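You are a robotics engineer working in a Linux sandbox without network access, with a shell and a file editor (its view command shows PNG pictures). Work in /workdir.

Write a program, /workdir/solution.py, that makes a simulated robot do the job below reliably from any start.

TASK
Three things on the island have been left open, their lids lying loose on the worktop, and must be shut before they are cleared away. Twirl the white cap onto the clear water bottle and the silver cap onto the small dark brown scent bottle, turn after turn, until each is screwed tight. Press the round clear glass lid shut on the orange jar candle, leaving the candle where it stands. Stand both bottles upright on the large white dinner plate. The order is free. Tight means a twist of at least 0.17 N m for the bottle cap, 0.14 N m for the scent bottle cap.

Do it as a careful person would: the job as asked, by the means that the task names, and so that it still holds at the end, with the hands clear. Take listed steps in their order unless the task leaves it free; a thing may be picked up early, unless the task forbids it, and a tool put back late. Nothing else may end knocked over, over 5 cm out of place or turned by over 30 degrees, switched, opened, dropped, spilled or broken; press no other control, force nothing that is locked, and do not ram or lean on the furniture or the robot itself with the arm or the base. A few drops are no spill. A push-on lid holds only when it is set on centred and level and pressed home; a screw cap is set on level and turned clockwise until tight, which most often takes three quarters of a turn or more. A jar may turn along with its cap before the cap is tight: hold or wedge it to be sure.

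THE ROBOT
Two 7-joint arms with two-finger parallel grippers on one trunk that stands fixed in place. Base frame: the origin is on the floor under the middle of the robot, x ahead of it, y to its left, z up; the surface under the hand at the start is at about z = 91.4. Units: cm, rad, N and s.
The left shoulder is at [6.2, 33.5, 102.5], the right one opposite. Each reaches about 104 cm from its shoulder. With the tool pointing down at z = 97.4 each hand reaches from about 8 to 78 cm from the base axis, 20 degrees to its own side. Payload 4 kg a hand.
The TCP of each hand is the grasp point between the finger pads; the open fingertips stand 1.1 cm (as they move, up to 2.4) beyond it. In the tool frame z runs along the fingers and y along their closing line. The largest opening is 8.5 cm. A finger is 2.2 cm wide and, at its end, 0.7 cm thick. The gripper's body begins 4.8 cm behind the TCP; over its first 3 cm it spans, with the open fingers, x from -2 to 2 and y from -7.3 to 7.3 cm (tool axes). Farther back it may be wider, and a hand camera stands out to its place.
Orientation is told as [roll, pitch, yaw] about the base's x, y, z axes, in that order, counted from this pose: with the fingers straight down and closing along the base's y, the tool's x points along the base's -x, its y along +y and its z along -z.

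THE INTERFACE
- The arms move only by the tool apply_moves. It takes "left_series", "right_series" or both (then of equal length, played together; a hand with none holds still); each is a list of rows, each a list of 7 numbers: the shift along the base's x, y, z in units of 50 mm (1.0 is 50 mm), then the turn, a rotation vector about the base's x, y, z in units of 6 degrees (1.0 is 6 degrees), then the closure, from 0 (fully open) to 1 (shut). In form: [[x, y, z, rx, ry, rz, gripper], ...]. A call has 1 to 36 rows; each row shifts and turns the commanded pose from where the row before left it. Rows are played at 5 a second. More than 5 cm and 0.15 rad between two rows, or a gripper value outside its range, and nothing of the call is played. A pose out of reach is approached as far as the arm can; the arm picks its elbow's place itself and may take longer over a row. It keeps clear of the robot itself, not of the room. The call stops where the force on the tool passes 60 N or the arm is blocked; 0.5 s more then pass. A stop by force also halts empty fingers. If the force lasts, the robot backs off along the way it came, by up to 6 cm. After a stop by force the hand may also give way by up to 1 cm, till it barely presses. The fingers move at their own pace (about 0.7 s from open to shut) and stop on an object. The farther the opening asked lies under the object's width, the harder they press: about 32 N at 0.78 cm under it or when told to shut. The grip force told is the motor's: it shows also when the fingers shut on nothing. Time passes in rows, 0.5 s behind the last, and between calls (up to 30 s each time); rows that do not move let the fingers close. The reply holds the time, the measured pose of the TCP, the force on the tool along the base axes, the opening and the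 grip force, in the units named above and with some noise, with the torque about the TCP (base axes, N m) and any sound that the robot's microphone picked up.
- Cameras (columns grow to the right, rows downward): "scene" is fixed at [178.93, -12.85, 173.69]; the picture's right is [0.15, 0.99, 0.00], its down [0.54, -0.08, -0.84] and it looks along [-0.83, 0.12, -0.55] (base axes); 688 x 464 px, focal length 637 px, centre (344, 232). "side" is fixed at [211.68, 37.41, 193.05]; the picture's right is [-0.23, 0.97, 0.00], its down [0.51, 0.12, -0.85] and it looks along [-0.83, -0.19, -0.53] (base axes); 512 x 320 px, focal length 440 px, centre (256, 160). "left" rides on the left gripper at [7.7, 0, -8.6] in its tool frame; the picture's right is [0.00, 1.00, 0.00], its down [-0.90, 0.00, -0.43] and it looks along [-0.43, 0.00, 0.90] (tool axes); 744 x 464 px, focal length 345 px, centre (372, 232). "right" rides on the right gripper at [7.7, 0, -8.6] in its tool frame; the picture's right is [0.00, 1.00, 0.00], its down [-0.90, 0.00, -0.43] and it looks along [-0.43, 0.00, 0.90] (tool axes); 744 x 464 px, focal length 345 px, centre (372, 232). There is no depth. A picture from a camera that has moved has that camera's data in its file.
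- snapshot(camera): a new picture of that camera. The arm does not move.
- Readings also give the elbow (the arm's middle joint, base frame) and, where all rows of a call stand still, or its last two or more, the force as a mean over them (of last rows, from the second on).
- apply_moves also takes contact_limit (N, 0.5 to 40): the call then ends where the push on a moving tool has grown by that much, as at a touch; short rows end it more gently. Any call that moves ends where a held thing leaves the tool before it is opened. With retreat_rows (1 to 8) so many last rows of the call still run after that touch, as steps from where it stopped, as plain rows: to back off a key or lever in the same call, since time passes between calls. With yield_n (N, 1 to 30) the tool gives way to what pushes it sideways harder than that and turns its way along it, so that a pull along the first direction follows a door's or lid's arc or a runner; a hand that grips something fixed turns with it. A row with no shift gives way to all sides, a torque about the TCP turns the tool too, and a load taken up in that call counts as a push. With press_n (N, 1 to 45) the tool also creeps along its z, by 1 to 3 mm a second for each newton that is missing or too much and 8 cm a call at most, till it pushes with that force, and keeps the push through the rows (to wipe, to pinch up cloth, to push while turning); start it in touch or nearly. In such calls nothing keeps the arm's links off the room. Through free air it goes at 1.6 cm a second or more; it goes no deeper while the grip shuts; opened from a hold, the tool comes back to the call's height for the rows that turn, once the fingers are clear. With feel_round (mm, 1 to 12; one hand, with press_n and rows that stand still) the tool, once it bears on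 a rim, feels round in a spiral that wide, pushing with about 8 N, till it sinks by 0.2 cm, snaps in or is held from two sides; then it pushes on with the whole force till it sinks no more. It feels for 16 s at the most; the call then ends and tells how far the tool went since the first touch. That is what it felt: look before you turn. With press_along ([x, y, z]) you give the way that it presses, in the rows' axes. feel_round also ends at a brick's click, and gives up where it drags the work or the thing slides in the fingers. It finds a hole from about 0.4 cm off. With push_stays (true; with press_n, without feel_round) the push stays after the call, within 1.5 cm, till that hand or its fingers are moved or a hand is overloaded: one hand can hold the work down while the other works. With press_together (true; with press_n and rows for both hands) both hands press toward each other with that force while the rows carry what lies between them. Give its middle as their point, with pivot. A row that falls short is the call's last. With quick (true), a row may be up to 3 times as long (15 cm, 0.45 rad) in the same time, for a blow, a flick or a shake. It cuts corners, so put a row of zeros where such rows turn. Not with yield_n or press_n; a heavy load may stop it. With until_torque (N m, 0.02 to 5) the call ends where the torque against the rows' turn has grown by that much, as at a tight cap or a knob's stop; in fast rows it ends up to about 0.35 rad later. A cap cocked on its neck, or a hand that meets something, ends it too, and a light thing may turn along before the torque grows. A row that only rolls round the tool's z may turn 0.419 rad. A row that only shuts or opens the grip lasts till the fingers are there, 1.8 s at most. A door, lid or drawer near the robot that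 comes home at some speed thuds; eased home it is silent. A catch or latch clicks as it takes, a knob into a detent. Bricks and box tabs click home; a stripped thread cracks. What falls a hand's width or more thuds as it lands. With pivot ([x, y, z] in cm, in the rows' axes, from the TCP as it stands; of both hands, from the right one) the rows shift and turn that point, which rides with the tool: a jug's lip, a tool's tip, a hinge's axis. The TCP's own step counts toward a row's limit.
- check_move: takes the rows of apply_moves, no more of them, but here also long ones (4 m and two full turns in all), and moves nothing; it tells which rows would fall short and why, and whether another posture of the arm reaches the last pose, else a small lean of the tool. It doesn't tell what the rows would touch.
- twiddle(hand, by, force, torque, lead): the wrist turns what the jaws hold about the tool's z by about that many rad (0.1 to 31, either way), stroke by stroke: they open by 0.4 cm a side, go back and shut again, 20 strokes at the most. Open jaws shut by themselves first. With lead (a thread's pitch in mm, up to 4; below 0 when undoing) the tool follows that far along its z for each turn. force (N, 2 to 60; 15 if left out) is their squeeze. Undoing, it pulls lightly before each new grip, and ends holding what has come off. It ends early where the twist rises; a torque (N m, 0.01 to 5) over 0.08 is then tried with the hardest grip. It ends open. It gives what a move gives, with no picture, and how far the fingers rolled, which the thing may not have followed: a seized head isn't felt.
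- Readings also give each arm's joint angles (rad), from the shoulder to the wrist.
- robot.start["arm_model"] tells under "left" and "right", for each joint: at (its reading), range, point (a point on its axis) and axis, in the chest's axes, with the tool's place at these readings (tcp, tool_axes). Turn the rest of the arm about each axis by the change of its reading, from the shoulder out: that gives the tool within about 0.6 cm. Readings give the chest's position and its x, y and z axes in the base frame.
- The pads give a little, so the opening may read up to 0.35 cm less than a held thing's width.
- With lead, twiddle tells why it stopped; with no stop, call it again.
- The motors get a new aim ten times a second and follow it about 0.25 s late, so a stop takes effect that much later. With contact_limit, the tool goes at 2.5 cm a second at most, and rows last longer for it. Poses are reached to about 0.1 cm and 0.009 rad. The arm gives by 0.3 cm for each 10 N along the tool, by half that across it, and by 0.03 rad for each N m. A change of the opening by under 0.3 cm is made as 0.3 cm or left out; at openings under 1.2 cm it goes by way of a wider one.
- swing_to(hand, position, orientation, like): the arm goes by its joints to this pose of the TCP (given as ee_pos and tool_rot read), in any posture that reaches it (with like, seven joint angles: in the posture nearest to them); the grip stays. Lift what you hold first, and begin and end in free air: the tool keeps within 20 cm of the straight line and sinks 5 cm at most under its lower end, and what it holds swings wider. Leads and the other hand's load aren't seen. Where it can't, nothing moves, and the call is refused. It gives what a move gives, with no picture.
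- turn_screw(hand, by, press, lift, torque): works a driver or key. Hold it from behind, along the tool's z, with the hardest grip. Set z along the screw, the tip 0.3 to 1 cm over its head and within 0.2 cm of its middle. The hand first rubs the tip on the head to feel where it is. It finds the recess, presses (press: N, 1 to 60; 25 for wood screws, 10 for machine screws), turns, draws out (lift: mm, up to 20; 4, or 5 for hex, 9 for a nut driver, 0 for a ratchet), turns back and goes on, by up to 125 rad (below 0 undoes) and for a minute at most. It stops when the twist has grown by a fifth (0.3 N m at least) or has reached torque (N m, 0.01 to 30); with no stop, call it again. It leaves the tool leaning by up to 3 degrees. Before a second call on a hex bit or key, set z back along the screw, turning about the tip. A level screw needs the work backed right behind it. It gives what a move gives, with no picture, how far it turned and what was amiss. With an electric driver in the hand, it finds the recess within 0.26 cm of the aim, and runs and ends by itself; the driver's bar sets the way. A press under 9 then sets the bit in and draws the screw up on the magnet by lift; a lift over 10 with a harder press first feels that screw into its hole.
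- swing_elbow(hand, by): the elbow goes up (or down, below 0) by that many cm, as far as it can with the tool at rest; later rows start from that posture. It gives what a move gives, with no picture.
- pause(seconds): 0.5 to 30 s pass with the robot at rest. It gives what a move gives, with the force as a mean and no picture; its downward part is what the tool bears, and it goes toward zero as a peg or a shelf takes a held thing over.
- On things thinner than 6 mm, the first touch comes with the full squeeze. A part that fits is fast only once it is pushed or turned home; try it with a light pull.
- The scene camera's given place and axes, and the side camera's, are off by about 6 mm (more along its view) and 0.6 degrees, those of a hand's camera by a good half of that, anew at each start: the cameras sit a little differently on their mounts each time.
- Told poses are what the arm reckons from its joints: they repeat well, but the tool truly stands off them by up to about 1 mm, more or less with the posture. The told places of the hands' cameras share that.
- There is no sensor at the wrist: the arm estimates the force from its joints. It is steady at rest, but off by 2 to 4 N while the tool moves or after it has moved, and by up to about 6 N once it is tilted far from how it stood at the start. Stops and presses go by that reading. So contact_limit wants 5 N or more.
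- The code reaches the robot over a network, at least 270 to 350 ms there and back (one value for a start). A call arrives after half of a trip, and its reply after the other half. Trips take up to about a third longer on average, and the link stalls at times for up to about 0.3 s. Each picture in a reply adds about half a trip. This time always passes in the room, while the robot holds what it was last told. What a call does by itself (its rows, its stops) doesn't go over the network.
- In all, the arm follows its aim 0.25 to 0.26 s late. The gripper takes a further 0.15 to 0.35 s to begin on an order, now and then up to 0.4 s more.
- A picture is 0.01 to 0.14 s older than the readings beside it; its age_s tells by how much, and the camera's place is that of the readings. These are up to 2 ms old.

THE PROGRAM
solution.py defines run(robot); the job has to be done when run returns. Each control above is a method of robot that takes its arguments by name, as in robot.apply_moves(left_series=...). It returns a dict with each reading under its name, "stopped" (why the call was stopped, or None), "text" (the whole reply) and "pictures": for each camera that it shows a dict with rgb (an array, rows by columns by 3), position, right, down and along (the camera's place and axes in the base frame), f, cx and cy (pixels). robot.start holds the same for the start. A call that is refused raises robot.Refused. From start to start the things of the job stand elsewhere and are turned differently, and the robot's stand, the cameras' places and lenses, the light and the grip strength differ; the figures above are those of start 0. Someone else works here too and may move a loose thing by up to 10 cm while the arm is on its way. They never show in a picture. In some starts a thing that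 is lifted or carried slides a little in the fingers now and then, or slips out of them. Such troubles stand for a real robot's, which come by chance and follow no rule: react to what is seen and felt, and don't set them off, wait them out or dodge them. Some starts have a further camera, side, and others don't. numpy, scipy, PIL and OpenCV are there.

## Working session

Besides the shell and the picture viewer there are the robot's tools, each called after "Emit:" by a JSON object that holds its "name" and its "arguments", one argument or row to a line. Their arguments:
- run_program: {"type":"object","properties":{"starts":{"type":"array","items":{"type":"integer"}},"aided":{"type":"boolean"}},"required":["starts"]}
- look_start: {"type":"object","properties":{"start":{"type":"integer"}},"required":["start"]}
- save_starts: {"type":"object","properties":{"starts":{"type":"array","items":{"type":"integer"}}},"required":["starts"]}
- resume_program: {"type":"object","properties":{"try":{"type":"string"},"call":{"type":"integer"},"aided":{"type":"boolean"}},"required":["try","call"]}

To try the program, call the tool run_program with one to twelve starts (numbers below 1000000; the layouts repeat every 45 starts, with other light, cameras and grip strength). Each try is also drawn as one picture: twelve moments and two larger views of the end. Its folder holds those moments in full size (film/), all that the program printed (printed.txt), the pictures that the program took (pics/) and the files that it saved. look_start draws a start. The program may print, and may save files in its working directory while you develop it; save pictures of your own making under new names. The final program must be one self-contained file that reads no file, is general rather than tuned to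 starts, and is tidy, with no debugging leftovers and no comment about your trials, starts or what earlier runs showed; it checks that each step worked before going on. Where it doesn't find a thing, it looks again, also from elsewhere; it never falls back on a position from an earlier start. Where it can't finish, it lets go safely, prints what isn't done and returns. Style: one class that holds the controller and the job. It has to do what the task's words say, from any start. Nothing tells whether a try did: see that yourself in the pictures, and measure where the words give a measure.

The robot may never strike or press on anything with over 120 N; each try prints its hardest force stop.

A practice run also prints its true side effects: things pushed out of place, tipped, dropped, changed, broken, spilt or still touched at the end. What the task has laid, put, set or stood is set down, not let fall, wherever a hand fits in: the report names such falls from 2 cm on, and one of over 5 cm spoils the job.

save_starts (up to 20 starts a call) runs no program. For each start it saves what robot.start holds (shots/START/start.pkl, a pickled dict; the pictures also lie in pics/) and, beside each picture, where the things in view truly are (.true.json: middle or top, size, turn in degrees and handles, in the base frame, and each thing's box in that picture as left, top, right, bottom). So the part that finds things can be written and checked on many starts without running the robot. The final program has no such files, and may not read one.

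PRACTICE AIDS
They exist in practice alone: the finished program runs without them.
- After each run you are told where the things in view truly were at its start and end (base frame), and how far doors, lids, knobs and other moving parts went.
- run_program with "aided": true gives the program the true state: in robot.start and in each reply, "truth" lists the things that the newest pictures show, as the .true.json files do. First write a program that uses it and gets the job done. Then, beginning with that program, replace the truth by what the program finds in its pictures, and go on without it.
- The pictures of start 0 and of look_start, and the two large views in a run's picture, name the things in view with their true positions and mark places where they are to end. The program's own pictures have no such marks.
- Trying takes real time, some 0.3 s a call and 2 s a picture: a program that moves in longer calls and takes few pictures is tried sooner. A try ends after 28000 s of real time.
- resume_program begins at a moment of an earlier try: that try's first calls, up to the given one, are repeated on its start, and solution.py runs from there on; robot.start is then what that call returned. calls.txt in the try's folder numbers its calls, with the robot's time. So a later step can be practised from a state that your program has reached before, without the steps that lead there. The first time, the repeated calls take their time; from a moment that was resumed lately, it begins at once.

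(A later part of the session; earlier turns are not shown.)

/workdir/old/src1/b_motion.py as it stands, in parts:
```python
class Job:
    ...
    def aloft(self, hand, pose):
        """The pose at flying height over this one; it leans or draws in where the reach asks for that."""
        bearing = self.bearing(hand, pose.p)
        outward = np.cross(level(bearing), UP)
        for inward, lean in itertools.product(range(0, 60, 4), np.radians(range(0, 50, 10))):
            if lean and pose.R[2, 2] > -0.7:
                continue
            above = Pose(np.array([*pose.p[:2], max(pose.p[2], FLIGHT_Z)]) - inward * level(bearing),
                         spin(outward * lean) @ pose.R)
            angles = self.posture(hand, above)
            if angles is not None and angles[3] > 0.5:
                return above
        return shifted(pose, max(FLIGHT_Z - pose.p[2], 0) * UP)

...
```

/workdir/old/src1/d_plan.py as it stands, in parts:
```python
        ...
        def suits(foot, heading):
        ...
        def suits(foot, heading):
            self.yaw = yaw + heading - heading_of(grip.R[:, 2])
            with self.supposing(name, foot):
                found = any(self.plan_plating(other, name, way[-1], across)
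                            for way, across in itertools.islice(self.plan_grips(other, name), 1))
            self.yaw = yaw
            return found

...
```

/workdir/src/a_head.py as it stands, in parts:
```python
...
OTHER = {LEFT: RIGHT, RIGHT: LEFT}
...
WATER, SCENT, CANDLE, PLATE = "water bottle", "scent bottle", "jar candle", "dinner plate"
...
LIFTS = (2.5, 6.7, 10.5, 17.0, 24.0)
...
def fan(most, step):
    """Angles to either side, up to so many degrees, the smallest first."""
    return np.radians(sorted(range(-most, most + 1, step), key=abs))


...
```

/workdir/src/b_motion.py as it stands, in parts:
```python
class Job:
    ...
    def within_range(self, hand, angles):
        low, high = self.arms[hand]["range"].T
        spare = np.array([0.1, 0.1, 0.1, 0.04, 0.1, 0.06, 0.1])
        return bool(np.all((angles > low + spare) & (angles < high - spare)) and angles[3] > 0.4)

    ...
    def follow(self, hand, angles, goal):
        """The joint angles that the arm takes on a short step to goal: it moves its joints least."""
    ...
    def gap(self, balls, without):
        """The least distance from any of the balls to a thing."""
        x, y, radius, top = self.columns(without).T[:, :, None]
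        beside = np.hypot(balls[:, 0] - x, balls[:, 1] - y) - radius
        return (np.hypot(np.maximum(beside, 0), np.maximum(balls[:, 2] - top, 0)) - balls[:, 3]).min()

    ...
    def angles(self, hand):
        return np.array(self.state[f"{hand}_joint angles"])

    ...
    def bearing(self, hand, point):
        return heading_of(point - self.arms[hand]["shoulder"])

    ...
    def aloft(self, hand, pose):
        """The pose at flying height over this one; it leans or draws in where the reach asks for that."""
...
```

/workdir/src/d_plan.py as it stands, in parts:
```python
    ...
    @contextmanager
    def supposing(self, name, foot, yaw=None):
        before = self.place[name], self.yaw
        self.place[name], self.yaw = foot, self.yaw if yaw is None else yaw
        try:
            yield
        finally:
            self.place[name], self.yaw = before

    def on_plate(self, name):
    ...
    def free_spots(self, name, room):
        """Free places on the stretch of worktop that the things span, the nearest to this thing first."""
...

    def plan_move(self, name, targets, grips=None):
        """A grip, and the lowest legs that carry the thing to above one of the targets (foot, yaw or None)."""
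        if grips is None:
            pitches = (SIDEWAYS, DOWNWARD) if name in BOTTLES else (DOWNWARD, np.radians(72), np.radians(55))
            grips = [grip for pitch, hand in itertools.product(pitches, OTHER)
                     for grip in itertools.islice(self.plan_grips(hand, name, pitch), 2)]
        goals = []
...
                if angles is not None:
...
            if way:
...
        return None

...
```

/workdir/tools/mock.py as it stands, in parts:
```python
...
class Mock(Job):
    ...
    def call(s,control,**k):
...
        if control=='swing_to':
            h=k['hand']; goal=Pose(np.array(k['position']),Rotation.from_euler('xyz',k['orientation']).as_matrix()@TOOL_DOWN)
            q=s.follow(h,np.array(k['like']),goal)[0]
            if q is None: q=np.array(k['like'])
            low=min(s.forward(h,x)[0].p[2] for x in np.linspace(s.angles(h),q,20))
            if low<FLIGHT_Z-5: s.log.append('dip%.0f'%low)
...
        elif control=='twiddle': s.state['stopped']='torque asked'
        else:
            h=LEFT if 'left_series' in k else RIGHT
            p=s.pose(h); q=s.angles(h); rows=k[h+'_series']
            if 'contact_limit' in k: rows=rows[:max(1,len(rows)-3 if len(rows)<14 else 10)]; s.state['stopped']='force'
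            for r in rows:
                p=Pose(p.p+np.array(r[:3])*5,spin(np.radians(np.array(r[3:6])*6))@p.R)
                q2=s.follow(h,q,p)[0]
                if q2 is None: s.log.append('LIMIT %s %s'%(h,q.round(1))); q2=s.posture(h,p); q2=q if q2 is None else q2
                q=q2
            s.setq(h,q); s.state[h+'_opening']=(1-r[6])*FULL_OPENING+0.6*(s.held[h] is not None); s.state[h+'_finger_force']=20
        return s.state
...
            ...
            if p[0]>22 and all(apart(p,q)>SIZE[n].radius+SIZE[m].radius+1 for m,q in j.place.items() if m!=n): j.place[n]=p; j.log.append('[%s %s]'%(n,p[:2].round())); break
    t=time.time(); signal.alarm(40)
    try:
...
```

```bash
        for (foot, yaw), grip in itertools.product(targets, grips):
            start = grip.way[-1]
            radial = wrap(self.bearing(grip.hand, foot) - grip.heading)
            for aside in fan(90, 18) if yaw is None else wrap(yaw - self.yaw - radial, np.pi) + fan(180, 180):
                turn = spin((radial + aside) * UP)
                goal = Pose(foot + turn @ (start.p - self.place[name]), turn @ start.R)
                angles = self.posture(grip.hand, goal)
                if angles is not None:
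                    strain = abs(aside) + np.linalg.norm(goal.p - start.p) / 20 + max(0.9 - angles[3], 0)
                    goals.append((strain + 0.1 * grips.index(grip) if False else strain, grip, goal))
        goals.sort(key=lambda option: option[0])
        goals = list(itertools.islice(
            ((grip, goal) for _, grip, goal in goals if self.plan_approach(grip.hand, name, goal, grip.width, 0.6)), 12))
        for lift, (grip, goal) in itertools.product(LIFTS, goals):
            way = self.plan_carry(name, grip, goal, lift)
            if way:
                return grip, way, goal
        return None

    def plan_shift(self, name, suits):
        """A move of the thing to a nearby free place at which suits() holds."""
        targets = []
        for foot in self.free_spots(name, 4.5):
            yaws = [self.bearing(hand, foot) + turn for turn in fan(35, 35) for hand in OTHER]
            for yaw in yaws if name == SCENT else [None]:
                with self.supposing(name, foot, yaw):
                    if suits():
                        targets.append((foot, yaw))
            if len(targets) >= 6:
                plan, targets = self.plan_move(name, targets), []
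                if plan:
                    return plan
        return self.plan_move(name, targets)

    def twirl_pose(self, hand, name, neck):
        """The pose in which the held cap just meets the neck."""
        return self.grip_pose(BOTTLES[name].cap, neck, frame(self.bearing(hand, neck), DOWNWARD))

    def plan_capping(self, name):
        """A side grip on the bottle, where it stands, beside which the other hand can fetch and twirl the cap."""
        cap = BOTTLES[name].cap
        sweep = np.array([(*(radius * level(a) + z * UP), size) for a in np.arange(12) * np.pi / 6
                          for radius, z, size in ((7.2, -9.6, 2.6), (3.5, -3.0, 2.0))])
        for capper in self.nearest_first(cap):
            on = self.twirl_pose(capper, name, self.place[name] + SIZE[name].height * UP)
            way = [shifted(on, 6 * UP), shifted(on, -1.5 * UP)]
            if self.trace(capper, way, 4.0, (name,), 1.5, load=[sweep]) is None:
                continue
            for hold in itertools.islice(self.plan_grips(OTHER[capper], name, SIDEWAYS), 2):
                arm = self.body(hold.hand, hold.angles, hold.width)
                if self.trace(capper, way, 4.0, (name,), 1.5, beside=arm[:10]) is not None:
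                    if self.plan_fetch(capper, name, arm):
                        return hold
        return None

    def plan_fetch(self, hand, name, arm):
        """A grip on the bottle's cap, and legs that carry it to where the hand's camera sees the neck."""
        cap = BOTTLES[name].cap
        on = self.twirl_pose(hand, name, self.place[name] + SIZE[name].height * UP)
        watch = shifted(on, 3.0 * UP - 3.0 * on.R[:, 0])
        for grip in itertools.islice(self.plan_grips(hand, cap, DOWNWARD, arm), 2):
            for lift in LIFTS:
                way = self.plan_carry(cap, grip, watch, lift, arm)
                if way:
                    return grip, [*way, watch]
        return None

    def plan_plating(self, name, grips=None):
        """A move onto the plate: the first bottle goes to its far side, the second across from it."""
        centre = self.place[PLATE] + PLATE_FLOOR * UP
        there = [self.place[other] for other in BOTTLES if other != name and self.on_plate(other)]
        if there:
            sides = heading_of(centre - there[0]) + fan(12, 12)
            feet = [there[0] + 2 * SLOT_RADIUS * level(side) for side in sides]
        else:
            feet = [centre + SLOT_RADIUS * level(self.bearing(LEFT, centre) + side) for side in fan(15, 15)]
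        return self.plan_move(name, [(np.array([*foot[:2], centre[2]]), None) for foot in feet], grips)

    @staticmethod
    def finger_pose(tip, heading, pitch, roll, opening):
        """The pose, with one finger above the other, that has the inner edge of the lower one's end at tip."""
        R = frame(heading, pitch, roll)
        return Pose(tip - R @ [0, np.sign(roll) * opening / 2, fingertip(opening)], R)

    def scoop_legs(self, foot, heading, roll):
        """Down before the lid, in under its rim, up with the rim until it lies flat on the finger."""
        stages = ((8.0, 4.0, 33), (6.5, 0.75, 33), (3.7, 0.75, 33), (2.7, 2.2, 18))
        return [self.finger_pose(foot - before * level(heading) + height * UP, heading, np.radians(pitch), roll,
                                 SCOOP_OPENING) for before, height, pitch in stages]

    def lid_pose(self, foot, heading, roll):
        """The pose that holds the lid level with its underside at foot."""
        tip = foot - (PLUG_RADIUS + 0.25) * level(heading) + PLUG_HEIGHT * UP
        return self.finger_pose(tip, heading, 0.0, roll, RIM_THICKNESS)

    def plan_lid(self, hand):
        """The scoop's heading and roll, and legs that carry the lid from there to above the jar."""
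        foot, mouth = self.place[LID], self.place[CANDLE] + SIZE[CANDLE].height * UP
        for room, turn, roll in itertools.product((2.0, 0.7), fan(105, 15), (np.pi / 2, -np.pi / 2)):
            heading = self.bearing(hand, foot) + turn
            scoop = self.scoop_legs(foot, heading, roll)
            raised = foot + 1.5 * level(heading) + LIFTS[1] * UP
            way = [self.aloft(hand, scoop[0]), *scoop, self.lid_pose(raised, heading, roll)]
            if self.gap(np.array([[*(foot + 2.5 * level(heading) + UP), SIZE[LID].radius]]), (LID,)) < 0.5:
                continue
            angles = self.trace(hand, way, SCOOP_OPENING, (LID,), room)
            for final in self.bearing(hand, mouth) + fan(105, 15) if angles is not None else ():
                on, over = (self.lid_pose(mouth + z * UP, final, roll) for z in (-0.4, 2.5))
                out = shifted(on, -3.0 * level(final))
                if self.trace(hand, [over, on, out, shifted(out, 6 * UP)], 1.7, (LID, CANDLE), room) is None:
                    continue
                with self.supposing(LID, raised):
                    for lift in (LIFTS[1], 13.8, LIFTS[-1]):
                        carry = self.plan_carry(LID, Grip(hand, way, angles, heading, RIM_THICKNESS), over, lift)
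                        if carry:
                            return heading, roll, [way[-1], *carry, over]
        return None

    def plan_press(self, hand):
        """Legs that bring the shut fingers' lower edge onto the middle of the lid on the jar."""
        top = self.place[LID] + SIZE[LID].height * UP
        for pitch, turn in itertools.product(np.radians((80, 65, 50, 40, 30, 22, 15)), fan(90, 15)):
            R = frame(self.bearing(hand, top) + turn, pitch)
            touch = Pose(top - R @ [-1.1, 0, fingertip(0.0)], R)
            ready = shifted(touch, 6 * UP)
            angles = self.posture(hand, ready)
            if angles is not None and angles[3] > 0.6:
                way = [self.aloft(hand, ready), ready, touch]
                if self.trace(hand, way, 0.0, (LID, CANDLE), 1.5) is not None:
                    return way
        return None

E
sed -i 's/goals.append((strain + 0.1 \* grips.index(grip) if False else strain, grip, goal))/goals.append((strain + 0.5 * (start.R[2, 2] < -0.7) + 0.3 * (grip.width == SCENT_LENGTH), grip, goal))/' src/d_plan.py
cat > src/e_job.py <<'E'
    # ---------------------------------------------------------------- taking and setting down

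    def holds(self, hand, width):
        return abs(self.opening(hand) - width) < 0.5 and self.state[f"{hand}_finger_force"] > 6

    def check_hold(self, hand):
        """Follow the held thing's place, and make sure that the fingers still have it."""
        name, width, offset = self.held[hand]
        now = self.pose(hand)
        self.place[name] = now.p + now.R @ offset
        if not self.holds(hand, width):
            raise Setback(f"the {hand} hand does not hold the {name} as it should")

    def shut_on(self, hand, name, width):
        self.set_jaws(hand, width - 0.8)
        now = self.pose(hand)
        self.held[hand] = name, width, (self.place[name] - now.p) @ now.R
        self.check_hold(hand)

    def take(self, name, grip):
        """Come to a thing, looking on the way, and shut the jaws on it."""
        hand, (above, ready, planned) = grip.hand, grip.way
        self.fly(hand, above)
        self.set_jaws(hand, self.gape(name, grip.width))
        self.watch(hand)
        self.go(hand, ready)
        foot = self.confirm(hand, name)
        turn = wrap(self.yaw - grip.heading, np.pi / 2) if name == SCENT else 0.0
        pose = self.grip_pose(name, foot, spin(turn * UP) @ planned.R)
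        self.go(hand, shifted(pose, ready.p - planned.p), shifted(pose, 0.1 * UP), pace=1.5)
        self.settle(hand, pose, 0.12)
        self.shut_on(hand, name, grip.width)

    def present_grip(self, hand):
        now = self.pose(hand)
        heading = heading_of(np.cross(UP, now.R[:, 1]))
        return Grip(hand, [now], self.angles(hand), heading, self.held[hand][1])

    def deliver(self, hand, way, goal):
        """Carry the held thing along these legs, set it down under their end, and leave it."""
        name, _, offset = self.held[hand]
        start = self.pose(hand)
        way = legs([start, *way], 2.0, 0.1)
        reach = SIZE[PLATE].radius + SIZE[name].radius + 1.5
        near = [apart(pose.p, self.place[PLATE]) < reach and pose.p[2] > way[-1].p[2] - 1 for pose in way]
        stop = near.index(True) if apart(goal.p, self.place[PLATE]) < 8 else 0
        for part in filter(None, (way[:stop], way[stop:])):
            before = self.pose(hand)
            try:
                self.go(hand, *part, pace=2.2)
            finally:
                self.yaw += turn_between(before.R, self.pose(hand).R)[2] * (name == SCENT)
            self.check_hold(hand)
            self.watch(hand)
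            slide = self.slide(hand, name)
            if slide > 1.0 and part[-1] is not way[-1]:
                raise Setback(f"the {name} has slid in the fingers")
        if self.pose(hand).p[2] > goal.p[2] + slide + 3:
            self.go(hand, shifted(goal, (slide + 2.5) * UP), pace=1.0)
        if not self.lower(hand, self.pose(hand).p[2] - goal.p[2] + 0.8, 0.3):
            raise Setback(f"the {name} found nothing to stand on")
        self.place[name] = goal.p + goal.R @ offset
        self.let_go(hand)

    def let_go(self, hand):
        """Open the fingers round a thing that stands by itself, and draw them back from it."""
        name, width, _ = self.held[hand]
        self.set_jaws(hand, self.gape(name, width))
        self.held[hand] = None
        now = self.pose(hand)
        found = self.plan_approach(hand, name, now, width, 0.0)
        self.go(hand, found[0][1] if found else shifted(now, -4 * now.R[:, 2]), pace=1.2)
        self.note(hand, name)
        self.rise(hand)

    def move(self, name, grip, way, goal):
        self.park(OTHER[grip.hand])
        self.take(name, grip)
        self.deliver(grip.hand, way, goal)

    # ---------------------------------------------------------------- the bottles

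    def set_cap_on(self, hand, name):
        """Bring the held cap down over the neck of the held bottle; tell where the hand met the neck."""
        seat = BOTTLES[name].seat
        watch = self.pose(hand)
        for _ in range(3):
            self.check_hold(hand)
            neck, offset = self.find_neck(hand, name)
            on = Pose(neck - watch.R @ offset, watch.R)
            self.go(hand, shifted(on, 1.5 * UP), shifted(on, 0.5 * UP), pace=1.0)
            self.settle(hand, shifted(on, 0.5 * UP), 0.08)
            self.note(hand, BOTTLES[name].cap, name)
            self.lower(hand, 0.5 + seat + 0.5)
            print("sunk", (on.p - self.pose(hand).p).round(2))
            if on.p[2] - self.pose(hand).p[2] < seat - 0.3:
                self.stand_still(hand, 3, press_n=8, feel_round=4)
                print("sunk", (on.p - self.pose(hand).p).round(2))
            self.note(hand, BOTTLES[name].cap, name)
            if abs(on.p[2] - self.pose(hand).p[2] - seat) < 0.3:
                return on
            self.go(hand, shifted(on, 1.5 * UP), watch, pace=1.0)
        raise Setback(f"the {BOTTLES[name].cap} does not go over the neck")

    def twirl(self, hand, name, on):
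        """Turn the cap until it is tight; one that binds at once is cocked, and is turned off again."""
        cap, _, _, seat, tight = BOTTLES[name]
        for _ in range(2):
            reply = self.call("twiddle", hand=hand, by=12.0, force=15, torque=tight + 0.15, lead=THREAD_LEAD_MM)
            if reply["stopped"]:
                break
        self.closure[hand] = 1 - self.opening(hand) / FULL_OPENING
        self.note(hand, cap, name)
        print("screwed", (on.p - self.pose(hand).p).round(2), reply["text"][-200:])
        if "torque asked" not in (reply["stopped"] or ""):
            raise Setback(f"the {cap} did not come tight")
        self.held[hand] = None
        self.shut.add(name)
        del self.place[cap]
        self.go(hand, shifted(self.pose(hand), 4 * UP), pace=1.5)

    def cap_bottle(self, name, hold):
        holder, capper = hold.hand, OTHER[hold.hand]
        self.park(capper)
        self.take(name, hold)
        self.note(holder, name)
        plan = self.plan_fetch(capper, name, self.body(holder, self.angles(holder), hold.width))
        if not plan:
            raise Setback(f"the {capper} hand cannot bring the {BOTTLES[name].cap}")
        self.take(BOTTLES[name].cap, plan[0])
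        self.go(capper, *plan[1], pace=2.5)
        self.twirl(capper, name, self.set_cap_on(capper, name))
        self.park(capper)
        self.check_hold(holder)
        plan = self.plan_plating(name, [self.present_grip(holder)])
        if plan:
            self.deliver(holder, *plan[1:])
        else:
            self.let_go(holder)

    def shut_a_bottle(self, names):
        """Cap one of these bottles, or first make that possible by moving the bottle or its cap."""
        for name in names:
            hold = self.plan_capping(name)
            if hold:
                return self.cap_bottle(name, hold)
            plan = self.plan_shift(name, lambda: self.plan_capping(name))
            if plan:
                return self.move(name, *plan)
        for name in names:
            cap = BOTTLES[name].cap
            plan = self.plan_move(cap, [(foot, None) for foot in self.free_spots(cap, 10.0)[1:7]])
            if plan:
                return self.move(cap, *plan)
        raise Setback(f"the hands find no way to cap the {names[0]}")

    def plate_bottle(self, name):
        """Take a shut bottle to the plate, or to a place from which it can be taken there."""
        plan = self.plan_plating(name) or self.plan_shift(name, lambda: self.plan_plating(name))
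        if not plan:
            raise Setback(f"no hand can bring the {name} to the plate")
        self.move(name, *plan)

    # ---------------------------------------------------------------- the candle

    def set_lid_on(self):
        for hand in self.nearest_first(LID):
            plan = self.plan_lid(hand)
            if plan:
                break
        else:
            raise Setback("no hand can bring the lid to the candle")
        heading, roll, way = plan
        self.park(OTHER[hand])
        self.inspect(hand, CANDLE)
        self.inspect(hand, LID)
        ready = self.scoop_legs(self.place[LID], heading, roll)[0]
        self.fly(hand, self.aloft(hand, ready))
        self.set_jaws(hand, SCOOP_OPENING)
        self.watch(hand)
        self.go(hand, ready)
        _, before, under, tipped = self.scoop_legs(self.confirm(hand, LID), heading, roll)
        self.go(hand, shifted(before, 0.2 * UP), pace=1.0)
        self.settle(hand, before, 0.1)
        self.go(hand, under, tipped, pace=0.4)
        self.set_jaws(hand, 0.0)
        level_grip = self.lid_pose(np.zeros(3), heading, roll)
        self.held[hand] = LID, RIM_THICKNESS, -level_grip.p @ level_grip.R
        self.check_hold(hand)
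        self.note(hand, LID)
        self.go(hand, way[0], pace=0.7)
        self.go(hand, *way[1:], pace=2.2)
        self.check_hold(hand)
        self.watch(hand)
        mouth = self.confirm(hand, CANDLE) + SIZE[CANDLE].height * UP
        R = way[-1].R
        on = Pose(mouth - R @ self.lid_in_hand(hand), R)
        self.settle(hand, shifted(on, 0.7 * UP), 0.08)
        self.note(hand, LID, CANDLE)
        self.lower(hand, 1.8)
        print("lid sunk", (on.p - self.pose(hand).p).round(2))
        self.note(hand, LID, CANDLE)
        on = shifted(self.pose(hand), 0.3 * UP)
        self.snapped = False
        self.closure[hand] = 1 - 1.7 / FULL_OPENING
        self.go(hand, on)
        self.held[hand] = None
        self.place[LID] = mouth - PLUG_HEIGHT * UP
        out = shifted(on, -3.0 * R[:, 2])
        self.go(hand, out, pace=0.3)
        self.note(hand, LID, CANDLE)
        self.go(hand, shifted(out, 6 * UP))

    def press_lid(self):
        for hand in self.nearest_first(CANDLE):
            way = self.plan_press(hand)
            if way:
                break
        else:
            raise Setback("no hand reaches the lid on the candle")
        self.park(OTHER[hand])
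        self.fly(hand, way[0])
        self.set_jaws(hand, FULL_OPENING)
        self.watch(hand)
        self.go(hand, way[1])
        self.note(hand, LID, CANDLE)
        self.set_jaws(hand, 0.0)
        self.go(hand, shifted(way[2], 1.5 * UP), pace=1.5)
        self.lower(hand, 2.2)
        print("touch", (self.pose(hand).p - way[2].p).round(2), self.snapped)
        for force in (14, 20, 26):
            self.stand_still(hand, 6, press_n=force, press_along=[0, 0, -1])
            if self.snapped:
                self.shut.add(CANDLE)
                break
        self.go(hand, way[1], pace=1.5)
        self.note(hand, LID, CANDLE)
        if CANDLE not in self.shut:
            raise Setback("the lid did not snap home")

    # ---------------------------------------------------------------- the job

    def put_down(self, hand):
        """Stand the held thing on the nearest free place."""
        name, width, offset = self.held[hand]
        now = self.pose(hand)
        self.place[name] = now.p + now.R @ offset
        if not self.holds(hand, width) or self.place[name][2] < WORKTOP + 0.4:
            self.place[name][2] = WORKTOP
            return self.let_go(hand)
        if name == LID:
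            raise Setback("LID PUT DOWN")
        plan = self.plan_move(name, [(foot, None) for foot in self.free_spots(name, 2.0)[:8]], [self.present_grip(hand)])
        if not plan:
            raise Setback(f"there is no place for the {name}")
        return self.deliver(hand, *plan[1:])

    def clear_hands(self):
        for hand in sorted(OTHER, key=lambda hand: -self.pose(hand).p[2]):
            if self.held[hand]:
                self.put_down(hand)
            now = self.pose(hand)
            if now.p[2] < FLIGHT_Z - 8:
                self.play(hand, [shifted(now, -3 * now.R[:, 2])], 1.5)
            self.rise(hand)

    def left_to_do(self):
        return ([f"the {name} is not shut" for name in (WATER, SCENT, CANDLE) if name not in self.shut]
                + [f"the {name} is not on the plate" for name in BOTTLES if not self.on_plate(name)])

    def next_step(self):
        """Do one step of what is left."""
        waiting = [name for name in BOTTLES if name in self.shut and not self.on_plate(name)]
        opened = [name for name in BOTTLES if name not in self.shut]
        if waiting:
            self.plate_bottle(waiting[0])
        elif opened:
            self.shut_a_bottle(opened)
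        elif apart(self.place[LID], self.place[CANDLE]) > 3:
            self.set_lid_on()
        else:
            self.press_lid()

    def run(self):
        self.survey()
        setbacks = 0
        for _ in range(24):
            if not self.left_to_do() or setbacks > 4:
                break
            try:
                self.next_step()
            except Setback as setback:
                print("Setback:", setback)
                setbacks += 1
                self.clear_hands()
                self.survey()
        for hand in OTHER:
            self.rise(hand)
        print("; ".join(self.left_to_do()) or "The job is done.")
E
python3 - <<'E'
s=open('tools/mock.py').read()
a=s.index("    def check_hold(s,*a)"); b=s.index("import signal")
s=s[:a]+'''    def holds(s,*a): return True
    def survey(s):
        if s.area is not None: raise Stop
        s.area=Delaunay([p[:2] for p in s.place.values()]+[s.robot.start[h+'_ee_pos'][:2] for h in OTHER])
    def confirm(s,h,n): return s.place[n]
    def inspect(s,h,n): pass
    def watch(s,h): pass
    def slide(s,h,n): return 0.0
    def note(s,*a): pass
    def lower(s,h,by,pace=0.2):
        s.play(h,[shifted(s.pose(h),-(by-0.5-0.3*(pace>0.2))*UP)],1.0); return True
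    def find_neck(s,h,n): return s.place[n]+SIZE[n].height*UP,np.array([0,0,2.57])
    def lid_in_hand(s,h): return s.held[h][2]
    def take(s,n,g):
        s.log.append('%s:%s(%.0f,w%.0f%s)'%(g.hand[0],n[:2],np.degrees(wrap(g.heading-s.bearing(g.hand,s.place[n]))),g.width,'' if g.way[-1].R[2,2]>-.7 else ',top') if n in BOTTLES else 'c'); super().take(n,g)
    def deliver(s,h,way,goal):
        s.log.append('>(%.0f,%.0f)h%.0f'%(*way[-1].p[:2],way[0].p[2]-s.pose(h).p[2])); super().deliver(h,way,goal)
    def set_lid_on(s): s.log.append('lid'); super().set_lid_on()
    def clear_hands(s): s.log.append('FAIL '+str(sys.exc_info()[1])); raise Stop
class Stop(Exception): pass
'''+s[b:]
s=s.replace("    except Setback as e: j.log.append('FAIL '+str(e))","    except Stop: pass")
s=s.replace("if len(j.shut)<3 or len(j.plated)<2:","if j.left_to_do():")
s=s.replace("text='snap'","text='heard: snap'").replace("s.setq(h,q)\n        elif control=='twiddle'","s.setq(h,q); s.swings=getattr(s,'swings',0)+1\n        elif control=='twiddle'")
s=s.replace("print(s,'%.1fs'%(time.time()-t),","print(s,'%.1fs'%(time.time()-t),'sw%d'%getattr(j,'swings',0),")
s=s.replace("P[LID]=np.array([*lids.get(str(s%45),(70,-30)),WORKTOP],float)","""y=float(np.clip(round(P[WHITE_CAP][1]/5)*5,-40,-20)); P[LID]=np.array([*lids.get(str(s%45),(70 if all(apart((70,y),q)>SIZE[k].radius+6.5 for k,q in P.items()) else 80,y)),WORKTOP],float)""")
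open('tools/mock.py','w').write(s)
E
cat > tools/mockall.sh <<'E'
#!/bin/bash
F=a_head.py,b_motion.py,d_plan.py,e_job.py
(timeout 560 python3 tools/mock.py $F 0 22 $1 $2 > /tmp/m1.txt 2>&1 &  timeout 560 python3 tools/mock.py $F 22 45 $1 $2 > /tmp/m2.txt 2>&1; wait); cat /tmp/m1.txt /tmp/m2.txt
E
chmod +x tools/mockall.sh; export OMP_NUM_THREADS=1; tools/mockall.sh
```

```text
0 5.4s sw13 l:wa(12,w6) dip119 >(54,-10)h2 l:wa(0,w6) c >(98,23)h7 r:sc(-29,w7) >(50,14)h7 r:sc(19,w7) c r:sc(19,w7) >(50,14)h2 l:sc(-35,w4) >(91,25)h7 lid FAIL the lid did not snap home NOTDONE
1 1.3s sw12 l:wa(0,w6) dip118 c >(70,16)h7 l:sc(69,w4,top) dip119 >(29,3)h2 r:sc(69,w4) c >(63,18)h11 lid FAIL the lid did not snap home NOTDONE
2 2.8s sw10 l:wa(0,w6) dip117 >(43,-21)h2 l:wa(-12,w6) c >(78,1)h7 l:sc(-56,w4,top) dip114 >(48,20)h2 r:sc(22,w7) c >(72,6)h7 lid FAIL the lid did not snap home NOTDONE
3 6.5s sw10 l:wa(0,w6) dip117 >(44,-14)h2 l:wa(0,w6) c >(75,28)h7 r:sc(-20,w4) >(56,2)h2 r:sc(-0,w4) c >(67,28)h7 lid dip114 FAIL the lid did not snap home NOTDONE
4 0.6s sw10 l:wa(-72,w6) dip118 c >(82,11)h7 r:sc(19,w4) c LIMIT left [ 0.4  0.3 -0.2  1.   0.   1.8 -0. ] >(75,13)h7 lid FAIL the lid did not snap home NOTDONE
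5 0.7s sw11 l:wa(24,w6) c >(72,31)h7 l:sc(80,w4,top) >(40,6)h2 r:sc(38,w7) c >(64,31)h7 lid FAIL the lid did not snap home NOTDONE
6 4.2s sw10 l:wa(0,w6) dip117 c >(100,22)h7 r:sc(9,w4) >(55,7)h2 r:sc(0,w4) c l:sc(67,w4) >(92,23)h7 lid dip109 FAIL the lid did not snap home NOTDONE
7 4.5s sw10 l:wa(-12,w6) c >(76,20)h7 LIMIT left [ 1.1  0.4  0.4  2.5 -0.2 -1.  -0.1] r:sc(1,w4) >(46,24)h2 r:sc(35,w4) c >(68,22)h7 lid dip113 FAIL the lid did not snap home NOTDONE
8 2.9s sw11 l:wa(24,w6) dip119 >(43,2)h24 LIMIT left [-0.   0.9 -1.2  1.2  2.9 -0.2 -2.1] l:wa(-36,w6) c >(89,23)h7 l:sc(-16,w4,top) >(39,-13)h2 r:sc(59,w4) c >(81,24)h7 lid FAIL the lid did not snap home NOTDONE
9 6.2s sw11 r:wa(0,w3,top) >(37,-11)h7 l:wa(-24,w6) c >(85,24)h17 l:sc(81,w4,top) >(50,1)h2 r:sc(-74,w4) c >(78,25)h7 lid dip113 FAIL the lid did not snap home NOTDONE
10 2.4s sw9 l:wa(12,w6) dip119 >(51,-8)h2 l:wa(0,w6) c >(100,18)h7 l:sc(7,w4,top) >(43,20)h2 r:sc(16,w7) c >(92,20)h7 lid FAIL no hand reaches the lid on the candle NOTDONE
11 4.4s sw11 l:sc(-28,w7) >(54,-4)h2 l:sc(-76,w4) c >(91,0)h7 LIMIT left [ 0.5  1.   0.4  1.2 -2.9  0.4  2.7] r:wa(0,w3,top) LIMIT right [-0.1  0.7 -0.4  0.5  0.3  1.9 -0.1] >(45,-3)h2 l:wa(-24,w6) c >(84,3)h7 lid LIMIT right [-0.1  0.7  0.6  2.3  1.6 -2.  -1.8] FAIL the lid did not snap home NOTDONE
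12 3.1s sw10 l:wa(0,w6) dip119 >(38,6)h17 l:wa(-48,w6) c >(73,30)h7 r:sc(75,w7) c >(65,30)h7 lid FAIL the lid did not snap home NOTDONE
13 4.3s sw8 l:wa(60,w6) dip118 >(55,-20)h2 l:wa(12,w6) dip113 c >(103,11)h7 l:sc(39,w4) >(55,-12)h2 l:sc(0,w4) c >(95,13)h7 lid FAIL the lid did not snap home NOTDONE
14 0.8s sw11 l:wa(24,w6) c >(88,7)h7 l:sc(-77,w7) >(40,-2)h2 r:sc(55,w7) c >(81,10)h7 lid FAIL the lid did not snap home NOTDONE
15 12.6s sw7 l:wa(0,w6) dip117 c >(80,21)h7 l:sc(-4,w7) >(55,-4)h2 l:sc(-78,w4) c >(73,23)h7 lid FAIL the lid did not snap home NOTDONE
16 0.7s sw6 l:wa(0,w6) dip119 c >(59,26)h7 r:sc(30,w7) LIMIT right [ 0.1  0.5  0.   2.5  1.3 -1.3 -0.1] FAIL the right hand did not arrive: it fell short NOTDONE
17 1.4s sw11 l:wa(-60,w6) c >(78,20)h7 r:sc(79,w4,top) >(34,-4)h2 r:sc(55,w7) c >(71,22)h7 lid FAIL the lid did not snap home NOTDONE
18 0.4s sw10 l:wa(0,w6) dip117 c >(89,21)h7 r:sc(13,w4) c >(81,22)h7 lid FAIL the lid did not snap home NOTDONE
19 9.2s sw10 l:wa(0,w6) dip117 >(49,-2)h2 l:wa(-24,w6) c >(102,21)h7 r:sc(-76,w4) >(45,-10)h2 r:sc(35,w4) c l:sc(-67,w4) >(94,22)h7 lid FAIL the lid did not snap home NOTDONE
20 4.0s sw10 l:wa(0,w3,top) >(41,4)h2 l:wa(-36,w6) c >(86,26)h7 r:sc(32,w4) >(57,4)h2 r:sc(0,w4) c >(78,27)h7 lid FAIL the lid did not snap home NOTDONE
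21 10.7s sw10 l:wa(0,w6) dip117 >(50,-9)h2 l:wa(0,w6) c >(97,24)h7 r:sc(16,w7) >(54,-1)h2 LIMIT right [ 0.9  0.7  0.   2.5 -0.6 -1.4 -0. ] r:sc(-14,w7) LIMIT right [ 1.   0.5  0.1  2.5 -0.6 -1.2  0.1] c >(89,25)h7 lid FAIL the lid did not snap home NOTDONE
22 2.5s sw9 l:wa(-72,w6) c >(69,16)h7 r:sc(62,w4) >(46,2)h7 LIMIT right [ 0.2  0.7  0.1  2.3 -1.9  1.4  2.9] r:sc(35,w4) c >(61,19)h7 lid FAIL the lid did not snap home NOTDONE
23 1.6s sw9 l:wa(0,w6) dip117 c >(95,13)h7 l:sc(52,w4,top) >(52,-2)h2 r:sc(19,w7) c >(88,15)h7 lid FAIL the lid did not snap home NOTDONE
24 7.1s sw10 l:wa(-36,w6) c >(95,21)h17 l:sc(-23,w4) >(58,11)h2 r:sc(-8,w7) c >(87,22)h7 lid FAIL the lid did not snap home NOTDONE
25 3.3s sw10 l:wa(-48,w6) c >(72,8)h7 r:sc(-96,w4,top) >(41,-2)h2 l:sc(-58,w4) c >(65,11)h7 lid LIMIT right [-0.5  0.3  0.4  2.3  2.  -2.  -2.1] dip116 FAIL the lid did not snap home NOTDONE
26 5.1s sw11 l:wa(-24,w6) c >(94,12)h7 r:sc(-49,w7) >(57,8)h2 r:sc(80,w4) c >(87,14)h7 LIMIT right [ 0.7  1.1  0.4  1.1 -2.9  0.4  2.6] lid LIMIT right [ 0.2  0.8 -0.2  2.5 -0.3 -1.7 -1.5] FAIL the lid did not snap home NOTDONE
27 13.6s sw9 l:wa(0,w6) dip117 >(54,-14)h2 l:wa(0,w6) c >(78,15)h7 l:sc(4,w4) >(54,-6)h2 l:sc(0,w4) c LIMIT right [ 0.6  0.9  0.   0.4 -0.   1.8  0.1] >(71,18)h7 lid FAIL the lid did not snap home NOTDONE
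28 0.6s sw10 l:wa(0,w6) dip117 >(54,-10)h2 l:wa(-36,w6) c >(84,12)h7 r:sc(63,w7) c >(77,15)h7 lid FAIL the lid did not snap home NOTDONE
29 3.7s sw9 l:wa(0,w6) dip117 >(55,-13)h2 l:wa(0,w6) c >(93,20)h7 l:sc(54,w4) >(59,19)h2 r:sc(55,w7) c >(86,21)h11 LIMIT right [ 0.7  1.2  0.3  0.9 -2.9  0.3  2.7] lid FAIL the lid did not snap home NOTDONE
30 3.5s sw10 l:wa(-24,w6) c >(96,18)h7 l:sc(-62,w4) >(63,19)h2 r:sc(55,w7) c >(88,20)h11 LIMIT right [ 0.7  1.2  0.3  0.8 -3.   0.3  2.7] lid FAIL the lid did not snap home NOTDONE
31 0.8s sw10 l:wa(0,w6) dip119 >(42,-23)h2 l:wa(0,w6) c >(76,27)h7 r:sc(34,w7) c >(68,28)h7 lid FAIL the lid did not snap home NOTDONE
32 1.1s sw14 r:wa(0,w3,top) >(41,-18)h2 l:wa(12,w6) c >(103,15)h7 r:sc(73,w4) c l:sc(-28,w4) >(95,17)h7 lid FAIL the lid did not snap home NOTDONE
33 2.2s sw8 l:wa(0,w6) dip117 c >(75,13)h7 l:sc(-38,w4) >(40,-20)h2 l:sc(-0,w4) c >(68,15)h7 lid FAIL the lid did not snap home NOTDONE
34 2.6s sw11 l:wa(-36,w6) c >(53,31)h7 l:sc(-36,w4) >(34,-8)h2 r:sc(48,w4) c >(45,32)h7 lid FAIL the lid did not snap home NOTDONE
35 0.8s sw9 l:wa(0,w6) dip117 c >(96,19)h7 r:sc(34,w7) c >(88,21)h7 lid FAIL the lid did not snap home NOTDONE
36 0.0s sw2 l:wa(-24,w6) LIMIT left [ 0.3  0.4  0.   2.5  1.2 -1.3 -0.2] FAIL the left hand did not arrive: it fell short NOTDONE
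37 2.0s sw9 l:wa(0,w6) dip117 >(48,-22)h2 l:wa(0,w6) c >(98,11)h7 r:sc(-47,w4) >(60,10)h2 r:sc(-0,w4) c >(90,13)h7 lid FAIL the lid did not snap home NOTDONE
38 1.6s sw12 l:wa(24,w6) >(54,-15)h2 l:wa(12,w6) c >(95,31)h7 r:sc(100,w4,top) >(41,6)h2 r:sc(55,w7) c l:sc(-39,w7) >(87,31)h7 lid FAIL the lid did not snap home NOTDONE
39 2.5s sw12 r:wa(0,w3,top) >(40,-25)h2 l:wa(-48,w6) c >(63,28)h7 l:sc(-79,w4,top) >(37,-6)h2 r:sc(52,w4) c >(55,29)h7 lid FAIL the lid did not snap home NOTDONE
40 3.2s sw14 l:wa(36,w6) >(55,-18)h2 l:wa(12,w6) c >(69,21)h7 r:sc(-58,w7) >(59,-6)h2 l:sc(-35,w4) c >(62,23)h7 lid FAIL the lid did not snap home NOTDONE
41 2.0s sw11 l:wa(-48,w6) c >(75,19)h7 l:sc(-134,w4,top) >(28,-2)h2 r:sc(67,w4) c >(67,21)h7 lid FAIL the lid did not snap home NOTDONE
42 2.1s sw10 l:wa(-24,w6) c LIMIT right [ 0.6  0.8 -0.   0.5  0.   1.8 -0.2] >(74,31)h7 r:sc(6,w4) >(37,20)h2 r:sc(-0,w4) c >(66,32)h7 lid FAIL the lid did not snap home NOTDONE
43 3.3s sw10 l:wa(0,w6) dip117 >(46,-12)h2 l:wa(0,w6) c >(76,7)h7 l:sc(167,w4,top) dip119 >(54,20)h2 r:sc(27,w7) c >(70,12)h7 lid dip119 FAIL the lid did not snap home NOTDONE
44 0.4s sw10 l:wa(-24,w6) c >(86,24)h7 r:sc(43,w4) c >(78,26)h7 lid FAIL the lid did not snap home NOTDONE
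```

```bash
cd /workdir; python3 - <<'E'
def sub(f,a,b):
    s=open(f).read(); assert a in s,(f,a); open(f,'w').write(s.replace(a,b))
sub('src/b_motion.py',"spare = np.array([0.1, 0.1, 0.1, 0.04, 0.1, 0.06, 0.1])\n        return bool(np.all((angles > low + spare) & (angles < high - spare)) and angles[3] > 0.4)",
 "spare = np.array([0.1, 0.1, 0.1, 0.05, 0.15, 0.06, 0.15]) + 0.07 * self.wary\n        return bool(np.all((angles > low + spare) & (angles < high - spare)) and angles[3] > 0.4 + 0.1 * self.wary)")
sub('src/b_motion.py',"        self.snapped = False\n","        self.snapped = self.wary = False\n")
sub('src/b_motion.py',"beside = np.hypot(balls[:, 0] - x, balls[:, 1] - y) - radius","beside = np.hypot(balls[:, 0] - x, balls[:, 1] - y) - radius - 0.5 * self.wary")
s=open('src/d_plan.py').read()
a=s.index("    def plan_shift"); b=s.index("    def twirl_pose")
s=s[:a]+'''    def stations(self, name, suits):
        """Free places (foot, yaw or None) for a bottle at which suits() holds with something to spare."""
        for foot in self.free_spots(name, 4.5):
            yaws = [self.bearing(hand, foot) + turn for turn in fan(35, 35) for hand in OTHER]
            for yaw in yaws if name == SCENT else [None]:
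                with self.supposing(name, foot, yaw, wary=True):
                    good = suits()
                if good:
                    yield foot, yaw

    def plan_shift(self, name, suits):
        """A move of a bottle to a nearby station, and a low one if there is any."""
        stations, targets = self.stations(name, suits), []
        while len(targets) < 40 and (more := list(itertools.islice(stations, 5))):
            targets += more
            plan = self.plan_move(name, more, lifts=LIFTS[:2])
            if plan:
                return plan
        return self.plan_move(name, targets)

'''+s[b:]
s=s.replace('''    def supposing(self, name, foot, yaw=None):
        before = self.place[name], self.yaw
        self.place[name], self.yaw = foot, self.yaw if yaw is None else yaw
        try:
            yield
        finally:
            self.place[name], self.yaw = before
''','''    def supposing(self, name, foot, yaw=None, wary=False):
        """Plan for a while as if the thing stood there; wary plans keep wider margins."""
        before = self.place[name], self.yaw, self.wary
        self.place[name], self.yaw, self.wary = foot, self.yaw if yaw is None else yaw, wary
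        try:
            yield
        finally:
            self.place[name], self.yaw, self.wary = before
''')
s=s.replace("def plan_move(self, name, targets, grips=None):","def plan_move(self, name, targets, grips=None, lifts=LIFTS):").replace("itertools.product(LIFTS, goals)","itertools.product(lifts, goals)")
s=s.replace("angles is not None and angles[3] > 0.6:\n                way = [self.aloft(hand, ready), ready, touch]","angles is not None and angles[3] > 0.5:\n                way = [self.aloft(hand, ready), ready, touch]")
open('src/d_plan.py','w').write(s)
sub('tools/mock.py',"        s.state=dict(s.state,stopped=None,text='heard: snap')","        s.state=dict(s.state,stopped=None,text='heard: snap'); s.snapped=True")
sub('tools/mock.py',"                q2=s.follow(h,q,p)[0]\n","                s.real=True; q2=s.follow(h,q,p)[0]; s.real=False\n")
sub('tools/mock.py',"    def holds(s,*a): return True","    real=False\n    def within_range(s,h,q):\n        if not s.real: return super().within_range(h,q)\n        lo,hi=s.arms[h]['range'].T; return bool(np.all((q>lo+.02)&(q<hi-.02)) and q[3]>0.25)\n    def holds(s,*a): return True")
sub('tools/mock.py',"signal.alarm(40)","signal.alarm(90)")
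E
export OMP_NUM_THREADS=1; tools/mockall.sh | sed 's/ dip11[6-9]//g'
```

```text
0 4.1s sw13 l:wa(12,w6) >(50,-10)h2 l:wa(0,w6) c >(98,23)h7 r:sc(-29,w7) >(50,14)h7 r:sc(19,w7) c r:sc(19,w7) >(49,14)h2 l:sc(-35,w4) >(91,25)h7 lid
1 1.1s sw12 l:wa(0,w6) c >(70,16)h7 l:sc(69,w4,top) >(29,3)h2 r:sc(69,w4) c >(63,18)h11 lid
2 2.6s sw10 l:wa(0,w6) >(43,-21)h2 l:wa(-12,w6) c >(78,1)h7 l:sc(-56,w4,top) dip114 >(48,20)h2 r:sc(22,w7) c >(72,6)h7 lid
3 5.2s sw9 l:wa(0,w6) >(44,-14)h2 l:wa(0,w6) c >(75,28)h7 l:sc(37,w4) >(56,-6)h2 l:sc(-59,w7) c >(67,28)h7 lid
4 0.6s sw10 l:wa(-72,w6) c >(82,11)h7 r:sc(19,w4) c >(75,13)h7 lid
5 0.6s sw11 l:wa(24,w6) c >(72,31)h7 l:sc(80,w4,top) >(40,6)h2 r:sc(38,w7) c >(64,31)h7 lid
6 2.6s sw10 l:wa(0,w6) c >(100,22)h7 r:sc(9,w4) >(55,7)h2 r:sc(0,w4) c l:sc(67,w4) >(92,23)h7 lid dip109
7 3.8s sw10 l:wa(-12,w6) c >(76,20)h7 r:sc(1,w4) >(46,24)h2 r:sc(35,w4) c >(68,22)h7 lid dip113
8 2.5s sw11 l:wa(24,w6) >(43,2)h24 LIMIT left [-0.7  1.4 -1.4  2.   3.  -0.4 -1.5] l:wa(-36,w6) c >(89,23)h7 l:sc(-16,w4,top) >(39,-13)h2 r:sc(59,w4) c >(81,26)h7 lid
9 5.5s sw11 r:wa(0,w3,top) >(37,-11)h7 l:wa(-24,w6) c >(85,24)h17 r:sc(8,w4,top) >(49,1)h2 r:sc(35,w4) c >(78,25)h7 lid
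10 1.7s sw10 l:wa(12,w6) >(47,-12)h2 l:wa(0,w6) c >(100,18)h7 l:sc(7,w4,top) >(43,20)h2 r:sc(16,w7) c >(92,20)h7 lid
11 3.4s sw9 l:sc(-28,w7) >(54,-4)h2 l:sc(-76,w4) c >(91,0)h7 r:wa(0,w3,top) >(45,-3)h2 l:wa(-24,w6) c >(84,3)h7 lid
12 2.4s sw10 l:wa(0,w6) >(38,6)h17 l:wa(-48,w6) c >(73,30)h7 r:sc(75,w7) c >(65,30)h7 lid
13 3.1s sw12 l:wa(60,w6) >(55,-20)h2 l:wa(12,w6) dip113 c >(103,11)h7 r:sc(-26,w4,top) >(51,-8)h2 l:sc(-19,w7) c >(95,13)h7 lid
14 0.7s sw11 l:wa(24,w6) c >(88,7)h7 l:sc(-77,w7) >(44,-2)h2 r:sc(55,w7) c >(81,10)h7 lid
15 14.8s sw7 l:wa(0,w6) c >(80,21)h7 l:sc(-4,w7) >(55,-4)h2 l:sc(-78,w4) c >(73,23)h7 lid
16 0.9s sw10 l:wa(0,w6) c >(59,26)h7 l:sc(-58,w7) c >(51,27)h7 lid
17 1.4s sw11 l:wa(-60,w6) c >(78,20)h7 r:sc(79,w4,top) >(34,-4)h2 r:sc(55,w7) c >(71,22)h7 lid
18 0.4s sw10 l:wa(0,w6) c >(89,21)h7 r:sc(13,w4) c >(81,22)h7 lid
19 2.7s sw14 l:wa(0,w6) >(45,-2)h2 l:wa(-24,w6) c >(102,21)h7 l:sc(-4,w4) >(45,-10)h2 r:sc(67,w4) c l:sc(-35,w4) >(94,22)h7 lid
20 2.1s sw11 l:wa(0,w3,top) >(41,0)h2 l:wa(-36,w6) c >(86,26)h7 l:sc(-80,w4,top) >(53,0)h2 r:sc(20,w7) c >(78,27)h7 lid
21 7.4s sw10 l:wa(0,w6) >(50,-9)h2 l:wa(0,w6) c >(97,24)h7 r:sc(16,w7) >(54,3)h2 r:sc(-14,w7) c >(89,25)h7 lid
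22 2.1s sw10 l:wa(-72,w6) c >(69,16)h7 r:sc(62,w4) >(46,2)h7 r:sc(35,w4) dip106 c >(61,19)h7 lid
23 1.3s sw10 l:wa(0,w6) c >(95,13)h7 l:sc(52,w4) >(48,2)h2 r:sc(-21,w7) c >(88,15)h7 lid
24 4.3s sw10 l:wa(-36,w6) c >(95,21)h17 l:sc(-23,w4) >(58,11)h2 r:sc(-8,w7) c >(87,22)h7 lid
25 2.6s sw10 l:wa(-48,w6) c >(72,8)h7 r:sc(-96,w4,top) >(41,-2)h2 l:sc(-58,w4) c >(65,11)h7 lid
26 5.0s sw11 l:wa(-24,w6) c >(94,12)h7 r:sc(41,w4) >(57,8)h2 r:sc(60,w7) c >(87,14)h11 lid
27 13.0s sw10 l:wa(0,w6) >(54,-18)h2 l:wa(0,w6) c >(78,15)h7 r:sc(-49,w4) >(50,-2)h2 r:sc(35,w4) c >(71,18)h7 lid
28 0.7s sw11 r:wa(0,w3,top) >(54,-18)h2 l:wa(-48,w6) c >(84,12)h7 r:sc(63,w7) c >(77,15)h7 lid
29 2.6s sw8 l:wa(0,w6) >(51,-9)h2 l:wa(0,w6) c >(93,20)h7 l:sc(54,w4,top) >(59,19)h2 r:sc(30,w7) c >(86,21)h7 lid
30 2.3s sw10 l:wa(-24,w6) c >(96,18)h7 r:sc(53,w4) >(59,15)h2 r:sc(35,w4) dip110 c >(88,20)h7 lid
31 0.9s sw10 l:wa(0,w6) >(42,-23)h2 l:wa(0,w6) c >(76,27)h7 r:sc(34,w7) c >(68,28)h7 lid
32 1.2s sw14 r:wa(0,w3,top) >(41,-18)h2 l:wa(12,w6) c >(103,15)h7 r:sc(73,w4) c l:sc(-28,w4) >(95,17)h7 lid
33 2.2s sw8 l:wa(0,w6) c >(75,13)h7 l:sc(-38,w4) >(40,-20)h2 l:sc(-0,w4) c >(68,15)h7 lid
34 1.4s sw11 l:wa(-36,w6) c >(53,31)h7 l:sc(-36,w4) >(34,-8)h2 r:sc(48,w4) c >(45,32)h7 lid
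35 0.8s sw9 l:wa(0,w6) c >(96,19)h7 r:sc(34,w7) c >(88,21)h7 lid
36 0.3s sw10 l:wa(-24,w6) c >(92,16)h7 r:sc(35,w4) c >(84,18)h7 lid
37 1.6s sw10 l:wa(0,w6) >(48,-22)h2 l:wa(0,w6) c >(98,11)h7 r:sc(-47,w4) >(56,10)h2 r:sc(-0,w4) c >(90,13)h7 lid
38 1.3s sw13 l:wa(24,w6) >(46,-19)h2 l:wa(0,w6) c >(95,31)h7 r:sc(100,w4,top) >(41,6)h2 r:sc(55,w7) c l:sc(-39,w7) >(87,31)h7 lid
39 1.8s sw12 r:wa(0,w3,top) >(48,-21)h2 l:wa(-36,w6) c >(63,28)h7 l:sc(-79,w4,top) >(37,-6)h2 r:sc(52,w4) c >(55,29)h7 lid
40 2.5s sw11 l:wa(36,w6) >(55,-18)h2 l:wa(12,w6) c >(69,21)h7 r:sc(-148,w4,top) >(59,-10)h2 l:sc(-27,w7) c >(62,23)h7 lid
41 1.6s sw11 l:wa(-48,w6) c >(75,19)h7 r:sc(-62,w4,top) >(30,-3)h2 r:sc(55,w7) c >(67,21)h7 lid
42 1.7s sw10 l:wa(-24,w6) c LIMIT right [ 0.6  0.8 -0.   0.5  0.   1.8 -0.2] >(74,31)h7 r:sc(6,w4) >(37,20)h2 r:sc(35,w4) c >(66,32)h7 lid
43 2.6s sw11 l:wa(0,w6) >(46,-12)h2 l:wa(0,w6) c >(76,7)h7 l:sc(-13,w4,top) >(54,20)h2 r:sc(27,w7) c >(70,12)h7 lid
44 0.4s sw10 l:wa(-24,w6) c >(86,24)h7 r:sc(43,w4) c >(78,26)h7 lid
```

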